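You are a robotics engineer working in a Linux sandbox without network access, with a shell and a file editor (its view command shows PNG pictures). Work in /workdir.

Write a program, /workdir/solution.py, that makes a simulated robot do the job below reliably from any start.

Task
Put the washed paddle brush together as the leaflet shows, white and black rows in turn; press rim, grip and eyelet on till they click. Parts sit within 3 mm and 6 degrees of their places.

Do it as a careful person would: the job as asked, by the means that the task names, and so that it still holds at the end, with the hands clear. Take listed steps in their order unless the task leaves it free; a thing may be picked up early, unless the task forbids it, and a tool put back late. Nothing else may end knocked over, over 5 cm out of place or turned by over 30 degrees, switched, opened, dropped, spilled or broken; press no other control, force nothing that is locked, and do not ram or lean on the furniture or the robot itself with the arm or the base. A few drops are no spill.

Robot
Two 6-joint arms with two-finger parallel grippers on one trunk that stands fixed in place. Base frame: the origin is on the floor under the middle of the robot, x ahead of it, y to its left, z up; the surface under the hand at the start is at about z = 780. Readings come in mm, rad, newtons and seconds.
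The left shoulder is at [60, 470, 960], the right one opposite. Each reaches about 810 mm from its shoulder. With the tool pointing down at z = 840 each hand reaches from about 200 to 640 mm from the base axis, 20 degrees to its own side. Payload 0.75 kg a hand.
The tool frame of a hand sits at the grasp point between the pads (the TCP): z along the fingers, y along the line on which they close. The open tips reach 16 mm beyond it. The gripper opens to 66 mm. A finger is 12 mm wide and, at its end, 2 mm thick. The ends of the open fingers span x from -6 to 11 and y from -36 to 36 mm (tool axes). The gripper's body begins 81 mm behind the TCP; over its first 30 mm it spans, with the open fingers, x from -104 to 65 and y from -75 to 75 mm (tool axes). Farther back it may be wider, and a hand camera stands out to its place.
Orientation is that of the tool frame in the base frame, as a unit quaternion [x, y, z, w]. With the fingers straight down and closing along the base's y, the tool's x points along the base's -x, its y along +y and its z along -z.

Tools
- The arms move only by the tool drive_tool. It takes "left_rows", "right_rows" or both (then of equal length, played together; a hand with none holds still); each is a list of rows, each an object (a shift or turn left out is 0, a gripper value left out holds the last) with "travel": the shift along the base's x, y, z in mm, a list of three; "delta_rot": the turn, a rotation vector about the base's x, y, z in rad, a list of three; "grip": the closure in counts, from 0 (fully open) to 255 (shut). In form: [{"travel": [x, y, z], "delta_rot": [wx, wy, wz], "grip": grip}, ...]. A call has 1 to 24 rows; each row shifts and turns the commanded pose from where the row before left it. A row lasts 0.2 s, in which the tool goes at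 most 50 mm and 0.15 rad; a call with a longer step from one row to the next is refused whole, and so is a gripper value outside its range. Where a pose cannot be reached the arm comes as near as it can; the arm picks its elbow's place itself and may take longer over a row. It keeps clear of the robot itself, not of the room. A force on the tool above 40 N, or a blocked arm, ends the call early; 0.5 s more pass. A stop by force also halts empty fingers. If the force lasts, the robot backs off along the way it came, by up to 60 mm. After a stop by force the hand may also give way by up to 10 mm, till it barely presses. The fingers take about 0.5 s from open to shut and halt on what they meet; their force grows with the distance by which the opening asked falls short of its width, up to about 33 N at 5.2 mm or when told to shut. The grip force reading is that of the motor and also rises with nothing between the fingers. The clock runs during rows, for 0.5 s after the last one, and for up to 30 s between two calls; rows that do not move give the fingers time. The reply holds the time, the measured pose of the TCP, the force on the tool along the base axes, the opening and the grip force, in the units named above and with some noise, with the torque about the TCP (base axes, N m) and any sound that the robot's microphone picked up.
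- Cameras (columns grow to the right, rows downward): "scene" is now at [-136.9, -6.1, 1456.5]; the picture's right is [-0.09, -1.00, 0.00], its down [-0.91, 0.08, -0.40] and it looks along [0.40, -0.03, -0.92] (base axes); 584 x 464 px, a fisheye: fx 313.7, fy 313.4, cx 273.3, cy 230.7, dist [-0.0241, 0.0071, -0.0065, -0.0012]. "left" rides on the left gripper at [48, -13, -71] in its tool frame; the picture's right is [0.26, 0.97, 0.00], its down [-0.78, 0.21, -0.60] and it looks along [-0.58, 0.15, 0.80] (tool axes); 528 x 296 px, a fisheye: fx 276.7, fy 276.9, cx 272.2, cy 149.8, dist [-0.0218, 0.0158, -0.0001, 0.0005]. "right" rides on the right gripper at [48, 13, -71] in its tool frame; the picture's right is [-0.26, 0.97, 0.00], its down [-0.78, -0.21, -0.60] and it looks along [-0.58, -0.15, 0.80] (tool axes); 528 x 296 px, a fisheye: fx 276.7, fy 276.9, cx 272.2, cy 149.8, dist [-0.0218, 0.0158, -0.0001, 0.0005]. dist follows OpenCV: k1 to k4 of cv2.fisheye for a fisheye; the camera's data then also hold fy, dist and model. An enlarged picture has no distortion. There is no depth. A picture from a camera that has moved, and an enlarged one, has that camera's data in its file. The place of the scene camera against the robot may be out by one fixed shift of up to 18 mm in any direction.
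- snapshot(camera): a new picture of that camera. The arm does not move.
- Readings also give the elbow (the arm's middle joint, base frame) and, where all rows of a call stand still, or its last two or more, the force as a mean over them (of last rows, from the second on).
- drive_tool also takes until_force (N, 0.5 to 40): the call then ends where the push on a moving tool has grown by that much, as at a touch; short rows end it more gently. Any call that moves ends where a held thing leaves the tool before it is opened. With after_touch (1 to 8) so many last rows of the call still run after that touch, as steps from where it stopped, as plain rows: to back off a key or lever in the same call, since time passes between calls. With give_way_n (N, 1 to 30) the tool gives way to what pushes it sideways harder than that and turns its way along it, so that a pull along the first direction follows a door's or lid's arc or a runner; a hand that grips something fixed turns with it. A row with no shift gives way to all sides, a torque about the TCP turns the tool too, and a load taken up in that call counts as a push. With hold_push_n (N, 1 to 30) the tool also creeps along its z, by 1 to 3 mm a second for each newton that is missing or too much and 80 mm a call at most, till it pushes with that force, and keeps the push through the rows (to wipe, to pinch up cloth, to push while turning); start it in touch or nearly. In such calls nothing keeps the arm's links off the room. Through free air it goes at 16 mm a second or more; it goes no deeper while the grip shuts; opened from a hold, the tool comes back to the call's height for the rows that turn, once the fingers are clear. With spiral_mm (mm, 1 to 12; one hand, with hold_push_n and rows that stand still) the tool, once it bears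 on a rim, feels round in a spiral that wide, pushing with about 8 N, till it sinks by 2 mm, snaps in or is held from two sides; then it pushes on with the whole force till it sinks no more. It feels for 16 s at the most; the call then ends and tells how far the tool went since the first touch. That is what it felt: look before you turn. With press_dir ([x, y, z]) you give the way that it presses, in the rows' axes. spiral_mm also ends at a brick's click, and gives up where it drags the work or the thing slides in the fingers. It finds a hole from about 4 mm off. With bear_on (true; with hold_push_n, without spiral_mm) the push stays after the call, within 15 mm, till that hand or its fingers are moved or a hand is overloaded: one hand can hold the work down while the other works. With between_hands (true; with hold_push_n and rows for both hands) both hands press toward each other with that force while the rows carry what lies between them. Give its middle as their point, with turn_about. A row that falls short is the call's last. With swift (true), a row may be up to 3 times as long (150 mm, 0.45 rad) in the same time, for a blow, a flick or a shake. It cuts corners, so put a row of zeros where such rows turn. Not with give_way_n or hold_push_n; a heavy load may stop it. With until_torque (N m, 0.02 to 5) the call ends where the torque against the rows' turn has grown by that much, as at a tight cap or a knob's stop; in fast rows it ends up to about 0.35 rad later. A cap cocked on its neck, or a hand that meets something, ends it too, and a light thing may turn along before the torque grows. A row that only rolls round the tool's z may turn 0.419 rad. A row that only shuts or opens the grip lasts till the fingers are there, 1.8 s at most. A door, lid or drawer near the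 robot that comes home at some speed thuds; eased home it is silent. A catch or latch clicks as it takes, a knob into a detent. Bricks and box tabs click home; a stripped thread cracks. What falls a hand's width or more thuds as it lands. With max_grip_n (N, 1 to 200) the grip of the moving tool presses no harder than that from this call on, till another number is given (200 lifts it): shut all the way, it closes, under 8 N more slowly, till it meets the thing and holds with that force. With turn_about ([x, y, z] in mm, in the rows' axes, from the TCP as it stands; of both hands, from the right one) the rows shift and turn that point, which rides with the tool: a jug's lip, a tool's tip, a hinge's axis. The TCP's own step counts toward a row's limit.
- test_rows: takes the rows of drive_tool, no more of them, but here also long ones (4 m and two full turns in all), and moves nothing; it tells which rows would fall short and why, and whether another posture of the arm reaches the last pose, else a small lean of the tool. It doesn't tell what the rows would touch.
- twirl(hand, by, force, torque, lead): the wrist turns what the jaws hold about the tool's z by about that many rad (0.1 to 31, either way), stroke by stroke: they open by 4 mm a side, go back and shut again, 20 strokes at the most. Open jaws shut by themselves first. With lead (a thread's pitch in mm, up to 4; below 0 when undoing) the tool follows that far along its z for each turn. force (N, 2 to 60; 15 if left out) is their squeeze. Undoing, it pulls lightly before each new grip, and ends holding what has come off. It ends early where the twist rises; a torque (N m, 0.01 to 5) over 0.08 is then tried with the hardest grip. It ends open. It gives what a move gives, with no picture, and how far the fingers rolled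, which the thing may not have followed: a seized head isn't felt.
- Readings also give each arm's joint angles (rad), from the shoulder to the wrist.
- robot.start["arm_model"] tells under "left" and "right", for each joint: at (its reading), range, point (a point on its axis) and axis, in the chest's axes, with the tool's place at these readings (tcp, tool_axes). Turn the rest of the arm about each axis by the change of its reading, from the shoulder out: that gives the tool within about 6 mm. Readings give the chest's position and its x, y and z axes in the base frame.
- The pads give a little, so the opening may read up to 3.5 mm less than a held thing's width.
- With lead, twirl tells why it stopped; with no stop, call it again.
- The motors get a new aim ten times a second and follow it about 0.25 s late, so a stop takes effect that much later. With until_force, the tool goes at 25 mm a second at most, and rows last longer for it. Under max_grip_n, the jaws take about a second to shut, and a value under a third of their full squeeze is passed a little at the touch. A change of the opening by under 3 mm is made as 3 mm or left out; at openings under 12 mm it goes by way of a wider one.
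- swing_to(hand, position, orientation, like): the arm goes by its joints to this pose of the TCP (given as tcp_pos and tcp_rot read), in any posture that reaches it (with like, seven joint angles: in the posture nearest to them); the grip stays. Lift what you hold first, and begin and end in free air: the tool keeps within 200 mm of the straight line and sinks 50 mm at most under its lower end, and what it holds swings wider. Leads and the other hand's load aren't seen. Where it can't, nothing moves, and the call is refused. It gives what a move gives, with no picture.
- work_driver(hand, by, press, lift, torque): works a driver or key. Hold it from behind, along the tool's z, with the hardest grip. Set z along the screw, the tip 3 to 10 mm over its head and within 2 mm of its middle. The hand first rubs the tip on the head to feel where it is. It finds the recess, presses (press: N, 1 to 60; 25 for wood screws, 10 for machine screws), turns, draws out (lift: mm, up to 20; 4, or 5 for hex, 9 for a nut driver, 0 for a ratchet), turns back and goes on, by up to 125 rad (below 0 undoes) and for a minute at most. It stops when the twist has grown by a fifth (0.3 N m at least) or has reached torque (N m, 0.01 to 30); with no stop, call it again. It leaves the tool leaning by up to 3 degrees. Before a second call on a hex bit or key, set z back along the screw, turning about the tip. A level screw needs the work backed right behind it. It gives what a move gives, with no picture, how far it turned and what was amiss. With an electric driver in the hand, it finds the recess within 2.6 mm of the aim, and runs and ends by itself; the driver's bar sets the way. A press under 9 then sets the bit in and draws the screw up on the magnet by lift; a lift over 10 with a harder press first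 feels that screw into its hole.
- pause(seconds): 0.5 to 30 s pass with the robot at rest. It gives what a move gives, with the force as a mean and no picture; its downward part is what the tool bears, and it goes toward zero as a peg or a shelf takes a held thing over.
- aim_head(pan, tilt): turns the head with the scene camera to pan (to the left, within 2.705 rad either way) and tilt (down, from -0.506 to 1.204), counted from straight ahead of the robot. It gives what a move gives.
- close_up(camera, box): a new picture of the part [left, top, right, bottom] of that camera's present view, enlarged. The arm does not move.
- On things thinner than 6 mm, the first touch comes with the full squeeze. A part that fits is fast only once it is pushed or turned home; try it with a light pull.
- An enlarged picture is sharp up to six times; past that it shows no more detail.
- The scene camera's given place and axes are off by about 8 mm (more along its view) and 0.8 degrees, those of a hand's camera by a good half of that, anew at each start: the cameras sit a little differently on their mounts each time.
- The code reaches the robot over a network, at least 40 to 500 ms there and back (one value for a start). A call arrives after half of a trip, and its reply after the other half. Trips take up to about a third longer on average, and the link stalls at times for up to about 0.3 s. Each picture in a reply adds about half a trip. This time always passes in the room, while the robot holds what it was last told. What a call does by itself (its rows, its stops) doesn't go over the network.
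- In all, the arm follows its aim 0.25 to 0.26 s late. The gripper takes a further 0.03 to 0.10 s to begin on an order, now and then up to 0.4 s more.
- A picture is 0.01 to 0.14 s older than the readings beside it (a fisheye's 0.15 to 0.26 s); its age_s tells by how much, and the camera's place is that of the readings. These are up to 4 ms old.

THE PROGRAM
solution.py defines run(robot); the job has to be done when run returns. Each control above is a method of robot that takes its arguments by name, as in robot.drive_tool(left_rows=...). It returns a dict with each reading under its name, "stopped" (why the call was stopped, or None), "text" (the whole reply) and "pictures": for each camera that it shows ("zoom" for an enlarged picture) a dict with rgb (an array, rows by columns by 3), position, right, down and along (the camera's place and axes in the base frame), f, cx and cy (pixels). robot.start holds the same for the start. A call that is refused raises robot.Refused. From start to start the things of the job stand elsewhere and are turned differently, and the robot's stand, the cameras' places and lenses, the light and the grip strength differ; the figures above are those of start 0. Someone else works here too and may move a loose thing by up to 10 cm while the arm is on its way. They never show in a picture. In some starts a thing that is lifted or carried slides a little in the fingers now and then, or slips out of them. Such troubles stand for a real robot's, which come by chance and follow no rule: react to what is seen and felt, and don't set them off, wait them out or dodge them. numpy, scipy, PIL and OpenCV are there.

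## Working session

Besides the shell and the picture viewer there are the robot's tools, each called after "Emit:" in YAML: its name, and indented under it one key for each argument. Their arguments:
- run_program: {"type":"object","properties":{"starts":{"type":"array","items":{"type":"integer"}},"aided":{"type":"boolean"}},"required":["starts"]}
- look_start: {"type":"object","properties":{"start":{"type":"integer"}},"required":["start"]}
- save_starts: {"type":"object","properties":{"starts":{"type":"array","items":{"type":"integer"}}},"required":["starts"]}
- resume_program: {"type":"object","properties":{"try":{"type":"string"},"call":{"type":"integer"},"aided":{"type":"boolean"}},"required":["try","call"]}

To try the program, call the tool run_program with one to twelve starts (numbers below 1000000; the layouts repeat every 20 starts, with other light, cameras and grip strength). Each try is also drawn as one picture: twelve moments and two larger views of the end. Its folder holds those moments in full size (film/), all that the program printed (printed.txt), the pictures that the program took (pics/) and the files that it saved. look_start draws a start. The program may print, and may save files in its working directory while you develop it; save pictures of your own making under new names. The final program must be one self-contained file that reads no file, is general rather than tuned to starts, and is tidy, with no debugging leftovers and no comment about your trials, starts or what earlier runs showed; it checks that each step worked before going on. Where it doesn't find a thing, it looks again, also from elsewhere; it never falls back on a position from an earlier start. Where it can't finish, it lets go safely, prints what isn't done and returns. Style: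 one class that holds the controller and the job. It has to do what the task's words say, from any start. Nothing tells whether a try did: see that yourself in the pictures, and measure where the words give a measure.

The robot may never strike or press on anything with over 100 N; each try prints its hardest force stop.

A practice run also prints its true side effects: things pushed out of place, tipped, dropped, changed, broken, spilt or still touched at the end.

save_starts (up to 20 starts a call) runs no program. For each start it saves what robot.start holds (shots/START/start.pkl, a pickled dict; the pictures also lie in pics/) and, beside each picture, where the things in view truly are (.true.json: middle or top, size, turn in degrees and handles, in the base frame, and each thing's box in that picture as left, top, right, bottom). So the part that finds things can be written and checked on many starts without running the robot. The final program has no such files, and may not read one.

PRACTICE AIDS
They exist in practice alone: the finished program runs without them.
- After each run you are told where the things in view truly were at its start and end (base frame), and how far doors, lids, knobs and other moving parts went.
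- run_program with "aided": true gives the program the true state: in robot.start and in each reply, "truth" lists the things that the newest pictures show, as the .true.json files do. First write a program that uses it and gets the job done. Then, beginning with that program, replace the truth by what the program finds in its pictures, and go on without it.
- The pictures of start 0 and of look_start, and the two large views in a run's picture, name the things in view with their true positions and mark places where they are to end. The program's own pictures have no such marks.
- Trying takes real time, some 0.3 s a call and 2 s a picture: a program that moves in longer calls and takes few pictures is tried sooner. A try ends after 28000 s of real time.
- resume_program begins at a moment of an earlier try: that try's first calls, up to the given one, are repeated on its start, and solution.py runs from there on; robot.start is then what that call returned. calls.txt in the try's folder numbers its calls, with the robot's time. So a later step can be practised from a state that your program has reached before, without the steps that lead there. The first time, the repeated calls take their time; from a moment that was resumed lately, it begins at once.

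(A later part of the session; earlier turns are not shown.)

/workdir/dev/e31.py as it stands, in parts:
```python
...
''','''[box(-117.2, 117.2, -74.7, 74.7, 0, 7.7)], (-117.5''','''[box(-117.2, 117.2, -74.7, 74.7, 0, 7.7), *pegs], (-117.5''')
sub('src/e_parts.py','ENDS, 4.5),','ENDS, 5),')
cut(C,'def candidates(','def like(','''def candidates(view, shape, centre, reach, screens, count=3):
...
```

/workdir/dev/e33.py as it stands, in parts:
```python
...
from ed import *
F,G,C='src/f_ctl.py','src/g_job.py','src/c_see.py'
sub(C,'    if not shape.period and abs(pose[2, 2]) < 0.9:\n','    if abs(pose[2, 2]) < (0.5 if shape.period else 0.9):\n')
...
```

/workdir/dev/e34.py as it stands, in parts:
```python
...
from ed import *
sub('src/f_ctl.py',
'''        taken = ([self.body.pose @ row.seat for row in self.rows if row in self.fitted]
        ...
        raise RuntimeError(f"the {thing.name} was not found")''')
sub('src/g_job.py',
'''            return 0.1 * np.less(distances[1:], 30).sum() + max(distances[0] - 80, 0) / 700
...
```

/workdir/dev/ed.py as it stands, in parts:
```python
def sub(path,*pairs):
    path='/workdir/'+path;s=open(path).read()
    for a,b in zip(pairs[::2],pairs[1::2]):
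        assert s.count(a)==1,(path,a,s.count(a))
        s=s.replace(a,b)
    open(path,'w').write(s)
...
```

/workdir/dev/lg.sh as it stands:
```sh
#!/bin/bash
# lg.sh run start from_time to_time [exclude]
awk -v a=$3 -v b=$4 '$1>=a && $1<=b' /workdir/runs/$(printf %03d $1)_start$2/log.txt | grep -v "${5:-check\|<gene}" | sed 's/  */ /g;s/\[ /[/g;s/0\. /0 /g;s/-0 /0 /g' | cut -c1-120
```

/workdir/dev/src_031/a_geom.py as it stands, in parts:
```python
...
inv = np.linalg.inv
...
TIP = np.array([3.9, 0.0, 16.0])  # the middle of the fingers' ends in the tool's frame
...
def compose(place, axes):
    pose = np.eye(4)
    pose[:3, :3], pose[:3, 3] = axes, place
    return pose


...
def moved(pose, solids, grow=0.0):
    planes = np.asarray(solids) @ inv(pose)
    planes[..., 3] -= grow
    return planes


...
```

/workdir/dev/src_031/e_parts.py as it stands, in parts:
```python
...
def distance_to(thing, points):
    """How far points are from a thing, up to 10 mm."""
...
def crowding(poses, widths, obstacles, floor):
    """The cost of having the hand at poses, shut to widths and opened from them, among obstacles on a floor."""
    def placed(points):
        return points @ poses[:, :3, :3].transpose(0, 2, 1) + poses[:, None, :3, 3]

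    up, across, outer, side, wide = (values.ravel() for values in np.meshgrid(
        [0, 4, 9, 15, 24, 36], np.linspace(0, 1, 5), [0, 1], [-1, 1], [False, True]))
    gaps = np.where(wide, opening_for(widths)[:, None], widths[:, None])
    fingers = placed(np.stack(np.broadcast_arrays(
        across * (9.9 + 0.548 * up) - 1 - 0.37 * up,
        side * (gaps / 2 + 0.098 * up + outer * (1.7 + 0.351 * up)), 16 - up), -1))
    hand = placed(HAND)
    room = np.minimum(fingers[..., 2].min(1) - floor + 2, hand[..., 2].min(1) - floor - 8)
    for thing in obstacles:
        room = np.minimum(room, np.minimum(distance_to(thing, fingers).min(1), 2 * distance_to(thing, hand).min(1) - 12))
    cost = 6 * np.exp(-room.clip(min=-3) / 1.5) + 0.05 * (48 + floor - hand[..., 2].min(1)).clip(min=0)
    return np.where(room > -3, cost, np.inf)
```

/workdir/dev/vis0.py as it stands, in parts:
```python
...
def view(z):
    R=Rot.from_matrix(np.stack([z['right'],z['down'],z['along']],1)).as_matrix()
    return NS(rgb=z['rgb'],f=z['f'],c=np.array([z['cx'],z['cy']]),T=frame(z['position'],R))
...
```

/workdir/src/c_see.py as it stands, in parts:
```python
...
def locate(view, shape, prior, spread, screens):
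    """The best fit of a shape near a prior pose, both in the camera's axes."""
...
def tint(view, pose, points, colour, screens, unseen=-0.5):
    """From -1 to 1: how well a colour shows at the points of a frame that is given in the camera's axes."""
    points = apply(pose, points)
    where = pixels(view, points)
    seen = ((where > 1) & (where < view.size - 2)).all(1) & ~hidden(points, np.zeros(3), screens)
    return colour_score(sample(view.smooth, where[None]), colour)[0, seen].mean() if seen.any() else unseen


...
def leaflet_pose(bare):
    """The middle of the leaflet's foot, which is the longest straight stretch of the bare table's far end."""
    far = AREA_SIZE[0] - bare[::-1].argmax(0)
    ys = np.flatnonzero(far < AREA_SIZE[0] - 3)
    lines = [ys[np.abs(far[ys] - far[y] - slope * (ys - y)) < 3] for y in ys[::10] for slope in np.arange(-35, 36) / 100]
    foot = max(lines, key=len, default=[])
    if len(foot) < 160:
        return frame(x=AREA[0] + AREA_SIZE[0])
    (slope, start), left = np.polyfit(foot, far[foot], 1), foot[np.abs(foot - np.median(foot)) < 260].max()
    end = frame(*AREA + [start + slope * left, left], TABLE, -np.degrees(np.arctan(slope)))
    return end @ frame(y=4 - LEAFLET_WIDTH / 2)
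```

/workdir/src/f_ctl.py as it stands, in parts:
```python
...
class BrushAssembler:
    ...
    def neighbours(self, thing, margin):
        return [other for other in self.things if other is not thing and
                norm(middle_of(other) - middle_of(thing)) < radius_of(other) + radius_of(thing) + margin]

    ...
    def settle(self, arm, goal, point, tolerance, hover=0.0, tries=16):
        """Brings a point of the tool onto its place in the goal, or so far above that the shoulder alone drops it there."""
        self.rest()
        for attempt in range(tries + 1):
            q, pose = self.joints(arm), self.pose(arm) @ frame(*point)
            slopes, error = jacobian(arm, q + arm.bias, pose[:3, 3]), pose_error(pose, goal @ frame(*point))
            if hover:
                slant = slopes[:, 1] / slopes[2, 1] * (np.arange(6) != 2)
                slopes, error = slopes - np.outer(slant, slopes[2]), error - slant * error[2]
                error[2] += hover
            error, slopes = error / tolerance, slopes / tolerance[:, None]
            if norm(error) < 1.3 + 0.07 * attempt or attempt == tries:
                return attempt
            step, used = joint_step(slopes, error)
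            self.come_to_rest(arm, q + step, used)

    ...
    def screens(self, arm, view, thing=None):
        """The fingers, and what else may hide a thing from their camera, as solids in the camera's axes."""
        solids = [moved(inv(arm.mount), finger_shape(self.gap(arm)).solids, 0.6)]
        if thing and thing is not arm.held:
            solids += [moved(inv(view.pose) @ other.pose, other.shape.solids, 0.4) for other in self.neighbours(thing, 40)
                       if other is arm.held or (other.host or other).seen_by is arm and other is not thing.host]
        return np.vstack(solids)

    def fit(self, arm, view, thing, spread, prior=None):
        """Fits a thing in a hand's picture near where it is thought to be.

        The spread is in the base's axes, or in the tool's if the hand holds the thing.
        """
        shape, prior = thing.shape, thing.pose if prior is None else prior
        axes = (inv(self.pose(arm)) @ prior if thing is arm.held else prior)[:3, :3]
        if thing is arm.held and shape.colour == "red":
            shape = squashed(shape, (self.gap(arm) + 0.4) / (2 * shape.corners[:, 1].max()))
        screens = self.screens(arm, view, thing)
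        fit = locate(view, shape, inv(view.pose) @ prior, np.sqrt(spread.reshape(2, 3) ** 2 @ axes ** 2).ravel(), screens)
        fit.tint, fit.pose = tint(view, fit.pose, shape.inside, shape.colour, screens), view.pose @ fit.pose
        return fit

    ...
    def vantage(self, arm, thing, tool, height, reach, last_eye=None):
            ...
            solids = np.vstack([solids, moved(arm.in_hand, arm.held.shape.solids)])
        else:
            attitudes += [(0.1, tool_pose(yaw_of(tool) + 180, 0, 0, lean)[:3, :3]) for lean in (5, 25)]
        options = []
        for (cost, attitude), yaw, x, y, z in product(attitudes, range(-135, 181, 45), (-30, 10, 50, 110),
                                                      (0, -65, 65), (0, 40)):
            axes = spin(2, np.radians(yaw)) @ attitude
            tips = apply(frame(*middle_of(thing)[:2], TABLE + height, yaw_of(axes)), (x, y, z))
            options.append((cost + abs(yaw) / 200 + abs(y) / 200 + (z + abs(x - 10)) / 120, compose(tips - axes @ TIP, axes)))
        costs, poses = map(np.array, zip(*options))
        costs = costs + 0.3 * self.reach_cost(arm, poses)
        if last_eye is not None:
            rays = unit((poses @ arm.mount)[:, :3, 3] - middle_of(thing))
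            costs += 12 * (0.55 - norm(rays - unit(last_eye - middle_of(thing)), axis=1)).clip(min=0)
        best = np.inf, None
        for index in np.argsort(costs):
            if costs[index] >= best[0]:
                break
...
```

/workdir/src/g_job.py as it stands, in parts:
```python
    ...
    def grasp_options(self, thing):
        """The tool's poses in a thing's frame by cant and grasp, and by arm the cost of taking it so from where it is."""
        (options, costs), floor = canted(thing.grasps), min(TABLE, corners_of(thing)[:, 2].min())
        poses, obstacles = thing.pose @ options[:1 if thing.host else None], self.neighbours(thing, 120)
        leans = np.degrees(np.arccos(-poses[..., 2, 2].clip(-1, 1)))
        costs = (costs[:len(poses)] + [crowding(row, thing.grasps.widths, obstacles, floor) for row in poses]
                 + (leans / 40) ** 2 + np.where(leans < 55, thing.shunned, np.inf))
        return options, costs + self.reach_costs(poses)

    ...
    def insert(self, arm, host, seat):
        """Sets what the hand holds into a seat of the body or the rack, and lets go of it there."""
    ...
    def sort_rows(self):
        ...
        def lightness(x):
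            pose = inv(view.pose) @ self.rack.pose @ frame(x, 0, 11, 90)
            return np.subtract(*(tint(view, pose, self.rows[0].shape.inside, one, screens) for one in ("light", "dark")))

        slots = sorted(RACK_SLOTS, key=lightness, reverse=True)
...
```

```bash
cd /workdir; python3 - <<'E'
import sys
sys.path.insert(0,'dev')
from ed import *
sub('src/c_see.py','''    lines = [ys[np.abs(far[ys] - far[y] - slope * (ys - y)) < 3] for y in ys[::10] for slope in np.arange(-35, 36) / 100]
''','''    slopes = np.arange(-35, 36) / 100
    lines = [ys[np.abs(far[ys] - far[y] - slope * (ys - y)) < 3] for y in ys[::10] for slope in slopes]
''')
sub('src/e_parts.py','''        room = np.minimum(room, np.minimum(distance_to(thing, fingers).min(1), 2 * distance_to(thing, hand).min(1) - 12))
''','''        room = np.min([room, distance_to(thing, fingers).min(1), 2 * distance_to(thing, hand).min(1) - 12], 0)
''')
sub('src/f_ctl.py','''        """Brings a point of the tool onto its place in the goal, or so far above that the shoulder alone drops it there."""
''','''        """Brings a point of the tool to its place in the goal, or to hover where the shoulder alone drops it there."""
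''','''            solids += [moved(inv(view.pose) @ other.pose, other.shape.solids, 0.4) for other in self.neighbours(thing, 40)
''','''            solids += [moved(inv(view.pose) @ other.pose, other.shape.solids, 0.4)
                       for other in self.neighbours(thing, 40)
''','''        screens = self.screens(arm, view, thing)
        fit = locate(view, shape, inv(view.pose) @ prior, np.sqrt(spread.reshape(2, 3) ** 2 @ axes ** 2).ravel(), screens)
''','''        screens, spread = self.screens(arm, view, thing), np.sqrt(spread.reshape(2, 3) ** 2 @ axes ** 2).ravel()
        fit = locate(view, shape, inv(view.pose) @ prior, spread, screens)
''','''            options.append((cost + abs(yaw) / 200 + abs(y) / 200 + (z + abs(x - 10)) / 120, compose(tips - axes @ TIP, axes)))
''','''            detour = abs(yaw) / 200 + abs(y) / 200 + (z + abs(x - 10)) / 120
            options.append((cost + detour, compose(tips - axes @ TIP, axes)))
''')
sub('src/g_job.py','''        """The tool's poses in a thing's frame by cant and grasp, and by arm the cost of taking it so from where it is."""
''','''        """The tool's poses in a thing's frame by cant and grasp, and by arm the cost of taking it so where it is."""
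''','''            return np.subtract(*(tint(view, pose, self.rows[0].shape.inside, one, screens) for one in ("light", "dark")))
''','''            light, dark = (tint(view, pose, self.rows[0].shape.inside, one, screens) for one in ("light", "dark"))
            return light - dark
''')
E
awk 'length>120{print FILENAME": "FNR": "length}' src/*.py; ./build.sh dev/debug.py
```

```text
(no output)
```

Emit:
run_program:
  starts: [40,41,43,49,55,56,58]

```text
start 40: the program ran to its end; ended at 1485 s after 1101 calls; force stops 0; side effects: none; picture: runs/032_start40/film.png
truly, at the start (base frame, mm): paddle brush body middle [510.0, 55.0, 785.0], turned -90.0 degrees; pin row middle [438.0, 372.0, 803.0], turned -104.0 degrees; bristle row middle [411.0, 267.0, 802.0], turned -104.0 degrees; pin row middle [431.0, 346.0, 803.0], turned -104.0 degrees; bristle row middle [405.0, 241.0, 802.0], turned -104.0 degrees; pin row middle [425.0, 319.0, 803.0], turned -104.0 degrees; bristle row middle [398.0, 215.0, 802.0], turned -104.0 degrees; pin row middle [418.0, 293.0, 803.0], turned -104.0 degrees; slotted cushion middle [588.0, -61.0, 791.0], turned -88.0 degrees; brush rim middle [466.0, -176.0, 793.0], turned -80.0 degrees; handle grip middle [437.0, 101.0, 786.0], turned 101.0 degrees; hanging eyelet middle [526.0, -216.0, 796.0], turned -89.0 degrees; brush parts board middle [478.0, -174.0, 787.0], turned -80.0 degrees; drying rack middle [418.0, 293.0, 788.0], turned -104.0 degrees; brush leaflet middle [770.0, -9.0, 913.0], turned -83.0 degrees
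truly, at the end (base frame, mm): paddle brush body middle [357.0, 57.0, 785.0], turned -94.0 degrees; pin row middle [356.0, 35.0, 799.0], turned 86.0 degrees; bristle row middle [355.0, 22.0, 798.0], turned 86.0 degrees; pin row middle [354.0, 9.0, 799.0], turned 86.0 degrees; bristle row middle [353.0, -4.0, 798.0], turned 86.0 degrees; pin row middle [352.0, -17.0, 799.0], turned 86.0 degrees; bristle row middle [351.0, -30.0, 798.0], turned 86.0 degrees; pin row middle [350.0, -43.0, 799.0], turned 86.0 degrees; slotted cushion middle [353.0, -4.0, 789.0], turned -94.0 degrees; brush rim middle [353.0, -4.0, 792.0], turned 86.0 degrees; handle grip middle [360.0, 103.0, 793.0], turned 86.0 degrees; hanging eyelet middle [364.0, 156.0, 789.0], turned -97.0 degrees; tail comb middle [345.0, -570.0, 759.0], turned -82.0 degrees; drying rack middle [418.0, 293.0, 788.0], turned -104.0 degrees; sideboard top drawer middle [492.0, 452.0, 640.0], slid to 0.0 (shut 0.0, open 400.0); brush parts board middle [478.0, -174.0, 787.0], turned -80.0 degrees
truly, parts that move: sideboard top drawer slides from 0 (shut) to 400 (open) mm: 0 at the start, 0 to 0 on the way, 0 at the end; sideboard right door turns from 0 (shut) to 88 (open) degrees: 0 at the start, 0 to 0 on the way, 0 at the end
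The brush is put together; rim, grip and eyelet have clicked home.
settle 2.9

start 41: the program ran to its end; ended at 1752 s after 1049 calls; force stops 0; side effects: none; picture: runs/032_start41/film.png
truly, at the start (base frame, mm): paddle brush body middle [552.0, -144.0, 785.0], turned -89.0 degrees; pin row middle [441.0, 166.0, 803.0], turned -92.0 degrees; bristle row middle [437.0, 58.0, 802.0], turned -92.0 degrees; pin row middle [440.0, 139.0, 803.0], turned -92.0 degrees; bristle row middle [437.0, 31.0, 802.0], turned -92.0 degrees; pin row middle [439.0, 112.0, 803.0], turned -92.0 degrees; bristle row middle [436.0, 4.0, 802.0], turned -92.0 degrees; pin row middle [438.0, 85.0, 803.0], turned -92.0 degrees; slotted cushion middle [445.0, -242.0, 785.0], turned 2.0 degrees; brush rim middle [518.0, -380.0, 793.0], turned -93.0 degrees; handle grip middle [611.0, -127.0, 786.0], turned -39.0 degrees; hanging eyelet middle [447.0, -111.0, 788.0], turned -29.0 degrees; drying rack middle [438.0, 85.0, 788.0], turned -92.0 degrees; brush parts board middle [530.0, -381.0, 787.0], turned -93.0 degrees; sideboard top drawer middle [542.0, 252.0, 640.0], slid to 0.0 (shut 0.0, open 400.0)
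truly, at the end (base frame, mm): paddle brush body middle [516.0, 400.0, 785.0], turned 62.0 degrees; pin row middle [526.0, 418.0, 799.0], turned -118.0 degrees; bristle row middle [532.0, 430.0, 798.0], turned -118.0 degrees; pin row middle [538.0, 441.0, 799.0], turned -118.0 degrees; bristle row middle [544.0, 453.0, 798.0], turned 62.0 degrees; pin row middle [550.0, 465.0, 799.0], turned 62.0 degrees; bristle row middle [556.0, 476.0, 798.0], turned 62.0 degrees; pin row middle [562.0, 487.0, 799.0], turned 62.0 degrees; slotted cushion middle [544.0, 453.0, 789.0], turned 62.0 degrees; brush rim middle [544.0, 454.0, 792.0], turned 62.0 degrees; handle grip middle [494.0, 359.0, 793.0], turned 62.0 degrees; hanging eyelet middle [470.0, 312.0, 789.0], turned 60.0 degrees; brush parts board middle [530.0, -381.0, 787.0], turned -93.0 degrees; tail comb middle [395.0, -770.0, 759.0], turned -82.0 degrees; drying rack middle [437.0, 85.0, 788.0], turned -92.0 degrees
truly, parts that move: sideboard top drawer slides from 0 (shut) to 400 (open) mm: 0 at the start, 0 to 0 on the way, 0 at the end; sideboard right door turns from 0 (shut) to 88 (open) degrees: 0 at the start, 0 to 0 on the way, 0 at the end
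The brush is put together; rim, grip and eyelet have clicked home.
settle 3.2

start 43: the program ran to its end; ended at 1213 s after 807 calls; force stops 0; side effects: none; picture: runs/032_start43/film.png
truly, at the start (base frame, mm): paddle brush body middle [405.0, 46.0, 785.0], turned -103.0 degrees; pin row middle [335.0, 377.0, 803.0], turned -91.0 degrees; bristle row middle [332.0, 269.0, 802.0], turned -91.0 degrees; pin row middle [334.0, 350.0, 803.0], turned -91.0 degrees; bristle row middle [331.0, 242.0, 802.0], turned -91.0 degrees; pin row middle [333.0, 323.0, 803.0], turned -91.0 degrees; bristle row middle [331.0, 215.0, 802.0], turned -91.0 degrees; pin row middle [333.0, 296.0, 803.0], turned -91.0 degrees; slotted cushion middle [307.0, -20.0, 785.0], turned 73.0 degrees; brush rim middle [368.0, -185.0, 793.0], turned -90.0 degrees; handle grip middle [228.0, -252.0, 786.0], turned -34.0 degrees; hanging eyelet middle [283.0, -113.0, 796.0], turned -145.0 degrees; brush parts board middle [380.0, -185.0, 787.0], turned -90.0 degrees; drying rack middle [333.0, 296.0, 788.0], turned -91.0 degrees; hairbrush middle [574.0, 340.0, 796.0], turned 1.0 degrees; brush leaflet middle [641.0, 13.0, 913.0], turned -86.0 degrees
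truly, at the end (base frame, mm): paddle brush body middle [403.0, 47.0, 785.0], turned -105.0 degrees; pin row middle [398.0, 26.0, 799.0], turned -105.0 degrees; bristle row middle [394.0, 13.0, 798.0], turned 75.0 degrees; pin row middle [391.0, 1.0, 799.0], turned -105.0 degrees; bristle row middle [388.0, -12.0, 798.0], turned -105.0 degrees; pin row middle [384.0, -24.0, 799.0], turned -104.0 degrees; bristle row middle [381.0, -37.0, 798.0], turned 75.0 degrees; pin row middle [378.0, -49.0, 799.0], turned -105.0 degrees; slotted cushion middle [387.0, -12.0, 789.0], turned 75.0 degrees; brush rim middle [387.0, -11.0, 792.0], turned -105.0 degrees; handle grip middle [415.0, 92.0, 793.0], turned 75.0 degrees; hanging eyelet middle [429.0, 143.0, 789.0], turned -159.0 degrees; drying rack middle [335.0, 297.0, 788.0], turned -91.0 degrees; tail comb middle [245.0, -570.0, 759.0], turned -82.0 degrees; brush parts board middle [380.0, -185.0, 787.0], turned -90.0 degrees; hairbrush middle [563.0, 486.0, 796.0], turned 9.0 degrees
The brush is put together; rim, grip and eyelet have clicked home.
settle 2.5

start 49: the program ran to its end; ended at 1696 s after 1184 calls; force stops 0; side effects: none; picture: runs/032_start49/film.png
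truly, at the start (base frame, mm): paddle brush body middle [408.0, 7.0, 785.0], turned -90.0 degrees; pin row middle [263.0, 322.0, 803.0], turned -75.0 degrees; bristle row middle [290.0, 218.0, 802.0], turned -75.0 degrees; pin row middle [269.0, 296.0, 803.0], turned -75.0 degrees; bristle row middle [297.0, 192.0, 802.0], turned -75.0 degrees; pin row middle [276.0, 270.0, 803.0], turned -75.0 degrees; bristle row middle [303.0, 165.0, 802.0], turned -75.0 degrees; pin row middle [283.0, 244.0, 803.0], turned -75.0 degrees; slotted cushion middle [436.0, -115.0, 793.0], turned -91.0 degrees; brush rim middle [366.0, -233.0, 793.0], turned -90.0 degrees; handle grip middle [314.0, 77.0, 786.0], turned -30.0 degrees; hanging eyelet middle [336.0, 12.0, 788.0], turned 125.0 degrees; brush parts board middle [378.0, -233.0, 787.0], turned -90.0 degrees; drying rack middle [283.0, 244.0, 788.0], turned -75.0 degrees; brush leaflet middle [655.0, -41.0, 913.0], turned -82.0 degrees; hairbrush middle [574.0, 290.0, 796.0], turned 1.0 degrees
truly, at the end (base frame, mm): paddle brush body middle [421.0, -15.0, 785.0], turned -92.0 degrees; pin row middle [420.0, -37.0, 799.0], turned -91.0 degrees; bristle row middle [420.0, -50.0, 798.0], turned -92.0 degrees; pin row middle [419.0, -63.0, 799.0], turned -92.0 degrees; bristle row middle [419.0, -76.0, 798.0], turned 89.0 degrees; pin row middle [419.0, -89.0, 799.0], turned -91.0 degrees; bristle row middle [418.0, -101.0, 798.0], turned -92.0 degrees; pin row middle [418.0, -115.0, 799.0], turned -91.0 degrees; slotted cushion middle [418.0, -76.0, 789.0], turned -91.0 degrees; brush rim middle [419.0, -76.0, 792.0], turned 89.0 degrees; handle grip middle [422.0, 31.0, 793.0], turned -92.0 degrees; hanging eyelet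 middle [423.0, 84.0, 789.0], turned 124.0 degrees; drying rack middle [271.0, 244.0, 788.0], turned -80.0 degrees; tail comb middle [245.0, -620.0, 759.0], turned -82.0 degrees; brush parts board middle [378.0, -233.0, 787.0], turned -90.0 degrees; hairbrush middle [563.0, 436.0, 796.0], turned 9.0 degrees
truly, parts that move: sideboard top drawer slides from 0 (shut) to 400 (open) mm: 0 at the start, 0 to 0 on the way, 0 at the end
682 s: the body is not where it was
876 s: the body is not where it was
999 s: it found no way there; nothing moved
1106 s: it found no way there; nothing moved
1133 s: the rack is not where it was
1203 s: a pose is out of reach
The brush is put together; rim, grip and eyelet have clicked home.
settle 2.4

start 55: the program ran to its end; ended at 1204 s after 902 calls; force stops 0; side effects: none; picture: runs/032_start55/film.png
truly, at the start (base frame, mm): paddle brush body middle [387.0, -105.0, 785.0], turned -77.0 degrees; pin row middle [280.0, 216.0, 803.0], turned -76.0 degrees; bristle row middle [307.0, 111.0, 802.0], turned -76.0 degrees; pin row middle [287.0, 189.0, 803.0], turned -76.0 degrees; bristle row middle [313.0, 85.0, 802.0], turned -76.0 degrees; pin row middle [294.0, 163.0, 803.0], turned -76.0 degrees; bristle row middle [320.0, 58.0, 802.0], turned -76.0 degrees; pin row middle [300.0, 137.0, 803.0], turned -76.0 degrees; slotted cushion middle [455.0, -287.0, 793.0], turned 34.0 degrees; brush rim middle [362.0, -345.0, 793.0], turned -87.0 degrees; handle grip middle [504.0, -420.0, 786.0], turned 3.0 degrees; hanging eyelet middle [239.0, -172.0, 788.0], turned -134.0 degrees; drying rack middle [300.0, 137.0, 788.0], turned -76.0 degrees; brush parts board middle [374.0, -344.0, 787.0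], turned -87.0 degrees; brush leaflet middle [646.0, -172.0, 913.0], turned -91.0 degrees; hairbrush middle [574.0, 190.0, 796.0], turned 1.0 degrees
truly, at the end (base frame, mm): paddle brush body middle [321.0, -94.0, 785.0], turned 135.0 degrees; pin row middle [306.0, -78.0, 799.0], turned -45.0 degrees; bristle row middle [296.0, -69.0, 798.0], turned -45.0 degrees; pin row middle [287.0, -60.0, 799.0], turned -45.0 degrees; bristle row middle [278.0, -51.0, 798.0], turned -45.0 degrees; pin row middle [269.0, -41.0, 799.0], turned 135.0 degrees; bristle row middle [260.0, -32.0, 798.0], turned -45.0 degrees; pin row middle [251.0, -23.0, 799.0], turned -45.0 degrees; slotted cushion middle [278.0, -51.0, 789.0], turned -45.0 degrees; brush rim middle [278.0, -51.0, 792.0], turned -45.0 degrees; handle grip middle [353.0, -127.0, 793.0], turned -45.0 degrees; hanging eyelet middle [391.0, -164.0, 789.0], turned -32.0 degrees; brush parts board middle [374.0, -344.0, 787.0], turned -87.0 degrees; drying rack middle [302.0, 137.0, 788.0], turned -76.0 degrees; hairbrush middle [563.0, 336.0, 796.0], turned 9.0 degrees; tail comb middle [245.0, -720.0, 759.0], turned -82.0 degrees
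truly, parts that move: sideboard right door turns from 0 (shut) to 88 (open) degrees: 0 at the start, 0 to 0 on the way, 0 at the end
The brush is put together; rim, grip and eyelet have clicked home.
settle 2.7

start 56: the program ran to its end; ended at 1262 s after 1089 calls; force stops 0; side effects: none; picture: runs/032_start56/film.png
truly, at the start (base frame, mm): paddle brush body middle [412.0, 28.0, 785.0], turned -65.0 degrees; pin row middle [303.0, 375.0, 803.0], turned -92.0 degrees; bristle row middle [300.0, 267.0, 802.0], turned -92.0 degrees; pin row middle [302.0, 348.0, 803.0], turned -92.0 degrees; bristle row middle [299.0, 240.0, 802.0], turned -92.0 degrees; pin row middle [302.0, 321.0, 803.0], turned -92.0 degrees; bristle row middle [299.0, 213.0, 802.0], turned -92.0 degrees; pin row middle [301.0, 294.0, 803.0], turned -92.0 degrees; slotted cushion middle [486.0, 10.0, 789.0], turned -49.0 degrees; brush rim middle [368.0, -185.0, 793.0], turned -90.0 degrees; handle grip middle [252.0, -64.0, 786.0], turned -158.0 degrees; hanging eyelet middle [232.0, -130.0, 788.0], turned -25.0 degrees; drying rack middle [301.0, 294.0, 788.0], turned -92.0 degrees; brush parts board middle [380.0, -185.0, 787.0], turned -90.0 degrees; hairbrush middle [574.0, 340.0, 796.0], turned 1.0 degrees; brush leaflet middle [665.0, -28.0, 913.0], turned -94.0 degrees
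truly, at the end (base frame, mm): paddle brush body middle [328.0, 35.0, 785.0], turned 26.0 degrees; pin row middle [347.0, 45.0, 799.0], turned -154.0 degrees; bristle row middle [359.0, 50.0, 798.0], turned -154.0 degrees; pin row middle [371.0, 56.0, 799.0], turned 26.0 degrees; bristle row middle [382.0, 61.0, 798.0], turned -154.0 degrees; pin row middle [394.0, 67.0, 799.0], turned 26.0 degrees; bristle row middle [405.0, 73.0, 798.0], turned -154.0 degrees; pin row middle [417.0, 79.0, 799.0], turned -154.0 degrees; slotted cushion middle [382.0, 62.0, 789.0], turned 26.0 degrees; brush rim middle [382.0, 62.0, 792.0], turned 26.0 degrees; handle grip middle [286.0, 15.0, 793.0], turned -154.0 degrees; hanging eyelet middle [238.0, -8.0, 789.0], turned 122.0 degrees; drying rack middle [302.0, 293.0, 788.0], turned -92.0 degrees; tail comb middle [245.0, -570.0, 759.0], turned -82.0 degrees; brush parts board middle [380.0, -185.0, 787.0], turned -90.0 degrees; hairbrush middle [563.0, 486.0, 796.0], turned 9.0 degrees
The brush is put together; rim, grip and eyelet have clicked home.
settle 2.9

start 58: the program ran to its end; ended at 1170 s after 884 calls; force stops 0; side effects: none; picture: runs/032_start58/film.png
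truly, at the start (base frame, mm): paddle brush body middle [527.0, -63.0, 785.0], turned -100.0 degrees; pin row middle [405.0, 215.0, 803.0], turned -95.0 degrees; bristle row middle [395.0, 107.0, 802.0], turned -95.0 degrees; pin row middle [402.0, 188.0, 803.0], turned -95.0 degrees; bristle row middle [393.0, 81.0, 802.0], turned -95.0 degrees; pin row middle [400.0, 161.0, 803.0], turned -95.0 degrees; bristle row middle [391.0, 54.0, 802.0], turned -95.0 degrees; pin row middle [398.0, 134.0, 803.0], turned -95.0 degrees; slotted cushion middle [546.0, -171.0, 791.0], turned 114.0 degrees; brush rim middle [468.0, -335.0, 793.0], turned -90.0 degrees; handle grip middle [321.0, -37.0, 786.0], turned -129.0 degrees; hanging eyelet middle [563.0, -348.0, 796.0], turned 140.0 degrees; drying rack middle [398.0, 134.0, 788.0], turned -95.0 degrees; brush parts board middle [480.0, -335.0, 787.0], turned -90.0 degrees; brush leaflet middle [728.0, -152.0, 913.0], turned -87.0 degrees; hairbrush middle [674.0, 190.0, 796.0], turned 1.0 degrees
truly, at the end (base frame, mm): paddle brush body middle [483.0, 425.0, 785.0], turned 50.0 degrees; pin row middle [496.0, 442.0, 799.0], turned -130.0 degrees; bristle row middle [505.0, 452.0, 798.0], turned -130.0 degrees; pin row middle [513.0, 462.0, 799.0], turned -130.0 degrees; bristle row middle [521.0, 472.0, 798.0], turned -130.0 degrees; pin row middle [530.0, 482.0, 799.0], turned -130.0 degrees; bristle row middle [538.0, 492.0, 798.0], turned 50.0 degrees; pin row middle [546.0, 502.0, 799.0], turned -130.0 degrees; slotted cushion middle [522.0, 472.0, 789.0], turned -130.0 degrees; brush rim middle [522.0, 472.0, 792.0], turned 50.0 degrees; handle grip middle [453.0, 390.0, 793.0], turned 51.0 degrees; hanging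 eyelet middle [419.0, 349.0, 789.0], turned -147.0 degrees; brush parts board middle [480.0, -335.0, 787.0], turned -90.0 degrees; tail comb middle [345.0, -720.0, 759.0], turned -82.0 degrees; drying rack middle [396.0, 137.0, 788.0], turned -95.0 degrees; sideboard top drawer middle [492.0, 303.0, 640.0], slid to 0.0 (shut 0.0, open 400.0)
truly, parts that move: sideboard top drawer slides from 0 (shut) to 400 (open) mm: 0 at the start, 0 to 0 on the way, 0 at the end; sideboard right door turns from 0 (shut) to 88 (open) degrees: 0 at the start, 0 to 0 on the way, 0 at the end
The brush is put together; rim, grip and eyelet have clicked home.
settle 2.0
```

```bash
cd /workdir; grep -E "TROUBLE|SPOT|PICK|PUT|CHECK|INSERT|seat|contact|held|flat|second|!" runs/032_start49/log.txt | grep -v " fit " | awk '$1>560 && $1<1330' | sed 's/  */ /g;s/\[ /[/g' | cut -c1-130
```

```text
566 seat row 7 True [0.1 0.3 0.2 1.5 1.1 0.2] out 0.6 
566 PICK left row 2 (303 235 791 y-167 t0) grasp 17 lean 25 stretch 281 call 393
589 held 32.6 [0. 0.6 -0.3 1.8 0.1 0.1]
589 INSERT row 2 (423 -43 779 y-89 t0) stretch 558 call 412
614 contact [0.4 -0.7 0.5 -0.3 -0.1 0.5] out 0.5 
621 seat row 2 True [-0.9 -0.8 -0.2 -2.5 -0.8 0.4] out 0.2 
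621 PICK left row 4 (310 208 791 y-167 t0) grasp 18 lean 35 stretch 277 call 439
637 held 32.6 [-0.1 -0.1 0.2 -0.4 -0.1 0. ]
637 INSERT row 4 (422 -40 779 y-89 t0) stretch 544 call 452
682 TROUBLE the body is not where it was call 476
687 INSERT row 4 (298 261 780 y103 t0) stretch 275 call 479
706 contact [0.6 0.8 0. -1.3 -0.5 -0.1] out 0.2 
719 PICK left row 4 (309 209 791 y-167 t1) grasp 8 lean 35 stretch 500 call 502
743 held 32.6 [-0.1 -0.6 0.5 0.3 -0.2 0.2]
743 INSERT row 4 (430 -50 779 y-89 t0) stretch 557 call 518
793 contact [2.2 -1.2 7.8 -0.7 -0.2 1.7] out 7.9 
811 contact [-0.6 -1.2 0.3 -0.3 0.3 0.3] out 0.4 
817 seat row 4 True [-1.6 -0.9 0.4 1.2 0.1 -0.1] out 0.5 
817 PICK left row 6 (315 183 790 y-167 t0) grasp 18 lean 35 stretch 297 call 583
834 held 32.6 [-0.1 0.8 -0.3 -0.5 -0.1 -0.1]
834 INSERT row 6 (427 -50 779 y-90 t0) stretch 574 call 596
876 TROUBLE the body is not where it was call 617
881 INSERT row 6 (297 262 780 y103 t0) stretch 294 call 620
932 contact [-0.1 1.3 1.7 -0.1 -0. -0.3] out 1.7 
946 PICK left row 6 (315 184 793 y-167 t0) grasp 9 lean 45 stretch 546 call 657
977 held 32.6 [0. -1.4 0.5 1.1 0.1 0.1]
977 INSERT row 6 (431 -66 779 y-91 t0) stretch 568 call 679
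999 TROUBLE it found no way there; nothing moved call 690
1000 INSERT row 6 (298 263 779 y103 t0) stretch 551 call 691
1058 contact [0.1 -1. 0.7 -0.4 0.2 -0.3] out 0.8 
1063 PICK left row 6 (316 186 791 y-168 t0) grasp 39 lean 45 stretch 541 call 746
1084 held 32.6 [0.4 2.1 1.6 12.2 0.2 -0.1]
1084 INSERT row 6 (431 -66 779 y-91 t0) stretch 553 call 760
1106 TROUBLE it found no way there; nothing moved call 773
1107 INSERT row 6 (298 265 779 y103 t0) stretch 571 call 774
1133 TROUBLE the rack is not where it was call 790
1138 PUT row 6 (412 200 780 y105 t0)
1162 flat (412 200 783 y-74 t90)
1162 PICK left row 6 (412 200 783 y-74 t90) grasp 38 lean 35 stretch 399 call 806
1173 flat (412 200 782 y-74 t90)
1203 held 32.6 [0.4 -1.9 -0.7 5.3 1.1 -0.4]
1203 PUT row 6 (252 -56 780 y60 t0)
1203 TROUBLE a pose is out of reach call 835
1205 PUT row 6 (380 360 782 y180 t90)
1233 flat (378 362 782 y180 t90)
1233 PICK left row 6 (378 362 782 y180 t90) grasp 9 lean 45 stretch 323 call 850
1263 held 32.6 [-0.1 -1.6 -0.6 0.3 -0.2 -0.3]
1263 INSERT row 6 (431 -64 779 y-90 t0) stretch 567 call 870
1287 contact [-2.6 2.3 21.9 1.2 0.6 1. ] out 22.2 
1313 contact [-0.1 -0.7 7.9 0.6 0.2 0.2] out 8.0 
```

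View /workdir/runs/032_start49/film.png

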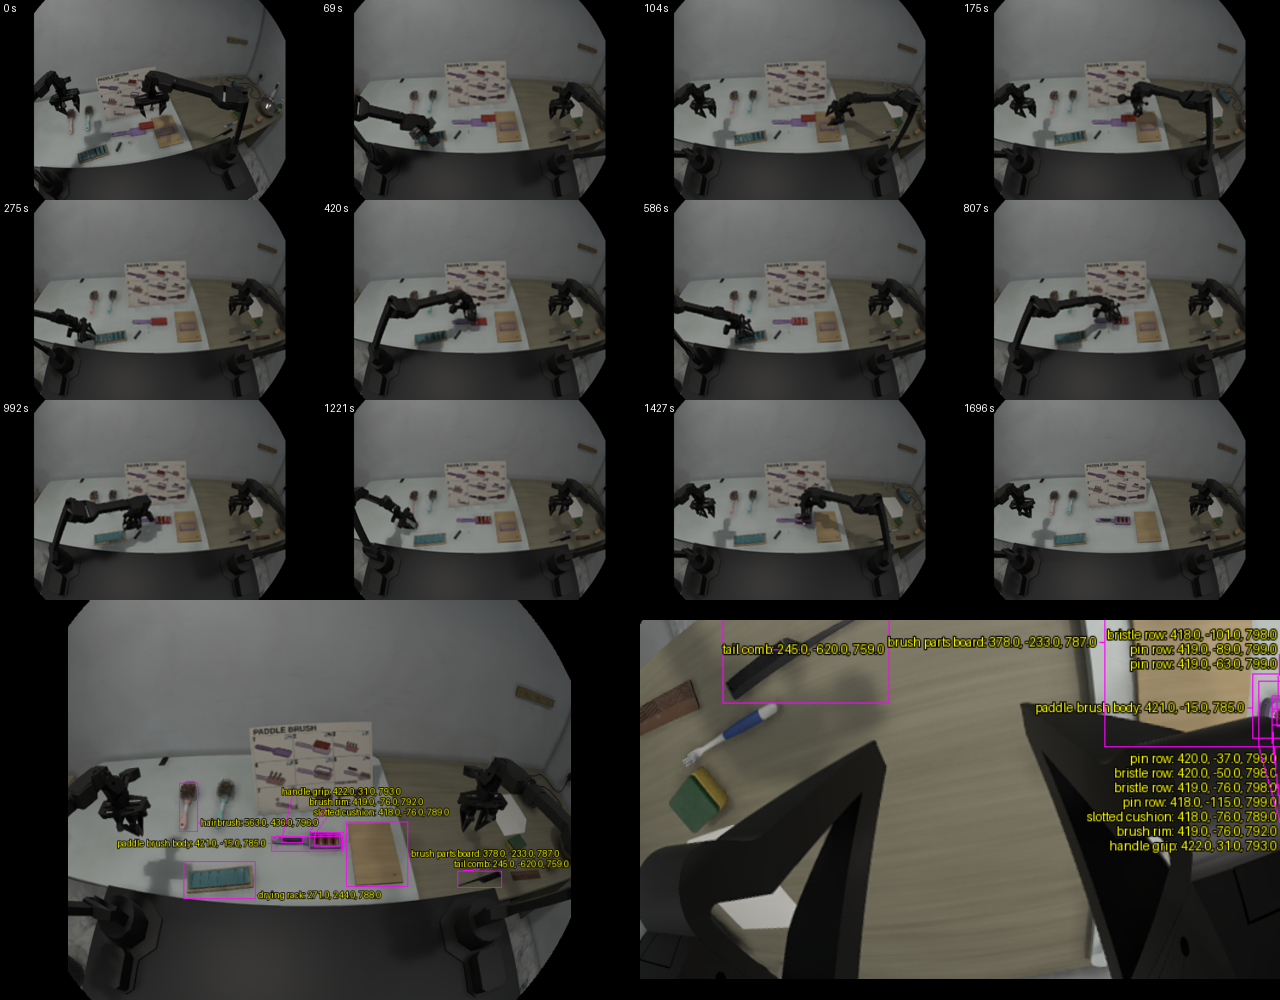

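```bash
cd /workdir; dev/lg.sh 32 49 637 683 xxx; echo; dev/lg.sh 32 49 834 877 xxx; echo; dev/lg.sh 32 49 977 1000 xxx; sed -n 1,30p dev/show.py
```

```text
637 fit 166 fit row 4 0.66 0.48 0.5 [-0.1 0.8 -0.1 -0.6 -0.1 0 ] z835.2 
637 fit 167 fit row 4 0.68 0.51 0.5 [-0.7 1.1 -3.9 -0.4 -3.1 -0.3] z831.4 
637 held 32.6 [-0.1 -0.1 0.2 -0.4 -0.1 0 ]
637 INSERT row 4 (422 -40 779 y-89 t0) stretch 544 call 452
642 fit 168 fit row 4 0.65 0.48 0.7 [0.1 -0.2 0.1 0.5 0.1 0 ] z809.9 
642 fit 169 refit body 0.60 0.44 0.6 [0.3 -0.1 0.6 0 0 0.1] z779.3 
653 fit 170 best_ body 0.87 0.66 0.9 [-0.5 0.5 -0.3 0.4 0.5 0 ] z778.4 
653 fit 171 best_ body 0.87 0.66 0.9 [-0.5 0.5 -0.2 0.3 0.4 0 ] z778.5 
653 fit 172 best_ body 0.67 0.65 0.7 [4.1 0.1 0.8 -0.8 2.7 0.8] z779.4 
653 fit 173 best_ body 0.87 0.66 0.9 [-0.5 0.5 -0.3 0.4 0.5 0 ] z778.4 
653 fit 174 best_ body 0.86 0.66 0.9 [-0.6 0.2 0.5 0 0.1 -0.1] z779.1 
653 fit 175 best_ body 0.86 0.66 0.9 [-0.7 0.2 0.5 0 0 -0.1] z779.2 
669 fit 176 fit row 4 0.72 0.48 0.8 [-0.1 -0.1 0 -1. -0.1 0.1] z808.6 
669 fit 177 refit body 0.60 0.40 0.7 [-4.5 7.9 -0.2 0 -0.1 0.4] z779.0 
672 fit 178 fit row 4 0.59 0.48 0.3 [-0.1 0.7 -0.1 1.3 -0.1 -0.1] z802.1 
672 fit 179 refit body 0.50 0.40 0.8 [0.8 0.3 0.3 0 0 0.2] z779.3 
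682 settle 2 [-0.7 0.5 -5.3 0.3 0.1 0.2]
682 fit 180 fit row 4 0.72 0.48 0.8 [0.1 -0.8 0.1 -1.3 0.1 0 ] z798.1 
682 fit 181 refit body 0.34 0.39 0.7 [1.5 -0.8 -0.1 0 0 -0.1] z779.1 
682 TROUBLE the body is not where it was call 476

834 fit 223 fit row 6 0.62 0.49 0.6 [-0.1 0.9 0 -0.6 -0.1 -0.1] z834.1 
834 fit 224 fit row 6 0.65 0.52 0.6 [0.1 0.5 2.6 5.6 0.5 0.6] z836.6 
834 held 32.6 [-0.1 0.8 -0.3 -0.5 -0.1 -0.1]
834 INSERT row 6 (427 -50 779 y-90 t0) stretch 574 call 596
839 fit 225 fit row 6 0.71 0.48 0.8 [0 -0.2 -0.1 -0.7 0 -0.1] z810.2 
839 fit 226 refit body 0.57 0.31 0.6 [0.3 -0.2 0.7 0 0 -0.1] z779.3 
850 fit 227 best_ body 0.87 0.61 0.9 [-0.7 0.1 0.2 0.2 0.4 -0.4] z778.7 
850 fit 228 best_ body 0.86 0.61 0.9 [-0.7 0.1 0.3 0.2 0.4 -0.4] z778.8 
850 fit 229 best_ body 0.71 0.61 0.9 [-0.2 5.6 -11.1 2.6 5.3 1.7] z767.4 
850 fit 230 best_ body 0.87 0.61 0.9 [-0.7 0.1 0.2 0.2 0.4 -0.4] z778.7 
850 fit 231 best_ body 0.86 0.61 0.9 [-0.8 -0.1 0.7 -0.1 0.1 -0.5] z779.2 
850 fit 232 best_ body 0.58 0.58 0.5 [-13.6 0 0.7 -0.1 0 -0.5] z779.2 
866 fit 233 fit row 6 0.63 0.48 0.9 [0 -0.2 0.2 0 0 0.2] z806.5 
866 fit 234 refit body 0.63 0.37 0.9 [6.8 3.9 -0.1 0 -0.1 0.5] z779.1 
869 fit 235 fit row 6 0.61 0.49 0.3 [0 0.6 0 1.1 0 0 ] z801.0 
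869 fit 236 refit body 0.44 0.30 0.6 [-2.8 1.1 0 0 0 0 ] z779.2 
876 settle 1 [-0.8 0.8 -4.9 0.4 0.7 0.1]
876 fit 237 fit row 6 0.68 0.48 0.9 [0 -0.7 -0.1 -0.4 0.1 0.1] z797.5 
876 fit 238 refit body 0.37 0.29 0.6 [0.9 0.1 0.1 0 0 0 ] z779.2 
876 TROUBLE the body is not where it was call 617

977 fit 266 fit row 6 0.58 0.49 0.4 [0 -0.7 0.2 1.4 0.1 0.1] z833.6 
977 fit 267 fit row 6 0.70 0.49 0.4 [-0.1 -1.3 -2. -2.9 -0.6 0.3] z831.4 
977 held 32.6 [0 -1.4 0.5 1.1 0.1 0.1]
977 INSERT row 6 (431 -66 779 y-91 t0) stretch 568 call 679
981 fit 268 fit row 6 0.56 0.49 0.9 [0 0.6 -0.2 0.9 -0.1 -0.1] z830.6 
981 fit 269 refit body 0.00 0.00 -0.5 [0 0 0 0 -0.1 0 ] z779.3 
994 fit 270 fit row 6 0.58 0.48 0.6 [0 -0.2 0 -0.3 0 0.1] z849.7 
994 fit 271 refit body 0.00 0.00 -0.5 [0 0 0 0 -0.1 0 ] z779.3 
999 Traceback (most recent call last):
999 TROUBLE it found no way there; nothing moved call 690
1000 INSERT row 6 (298 263 779 y103 t0) stretch 551 call 691
import sys
from lib import *
def getfit(run,fits,n):
    d=[f for f in fits if f['n']==n][0];rgb=cv2.imread('/workdir/runs/%s/view%03d.jpg'%(run,d['view']))[...,::-1]
    v=make_view(dict(rgb=rgb,f=d['f'],cx=d['centre'][0],cy=d['centre'][1],position=d['cam'][:3,3],right=d['cam'][:3,0],down=d['cam'][:3,1],along=d['cam'][:3,2]),cast(run,fits,d['arm']));return v,d
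_c={}
def cast(run,fits,arm):
    if (run,arm) not in _c:_c[run,arm]=np.median(np.vstack([greys(cv2.imread('/workdir/runs/%s/view%03d.jpg'%(run,n))[...,::-1]) for n in sorted({d['view'] for d in fits if d['arm']==arm})[:30]]),0)
    return _c[run,arm]
_d={}
def fits_of(run):
    if run not in _d:_d[run]=pickle.load(open(f'/workdir/runs/{run}/dump.pkl','rb'))[1]
    return _d[run]
if __name__=='__main__':
    import os
    if os.path.exists('v/a.png'):os.remove('v/a.png')
    cols,sc=int(sys.argv[1]),float(sys.argv[2]);ims=[]
    for n in sys.argv[3:]:
        if '_' in n:a,b=n.split('_');run='%03d_start%s'%(int(a),b);continue
        v,d=getfit(run,fits_of(run),int(n.rstrip('cp')));ims.append(draw(v,d['shape'],d['prior'] if 'p' in n else d['pose'],d['screens'],sc,'%s %s %s %.2f'%(run.split('start')[1],n,d['name'],d['match']),'c' in n))
    save(ims,cols)
```

```bash
cd /workdir; python3 dev/show.py 3 0.8 32_49 169 177 179 181 226 234; python3 -c "
import cv2;print(cv2.imread('v/a.png').shape)"
```

```text
(844, 1266, 3)
```

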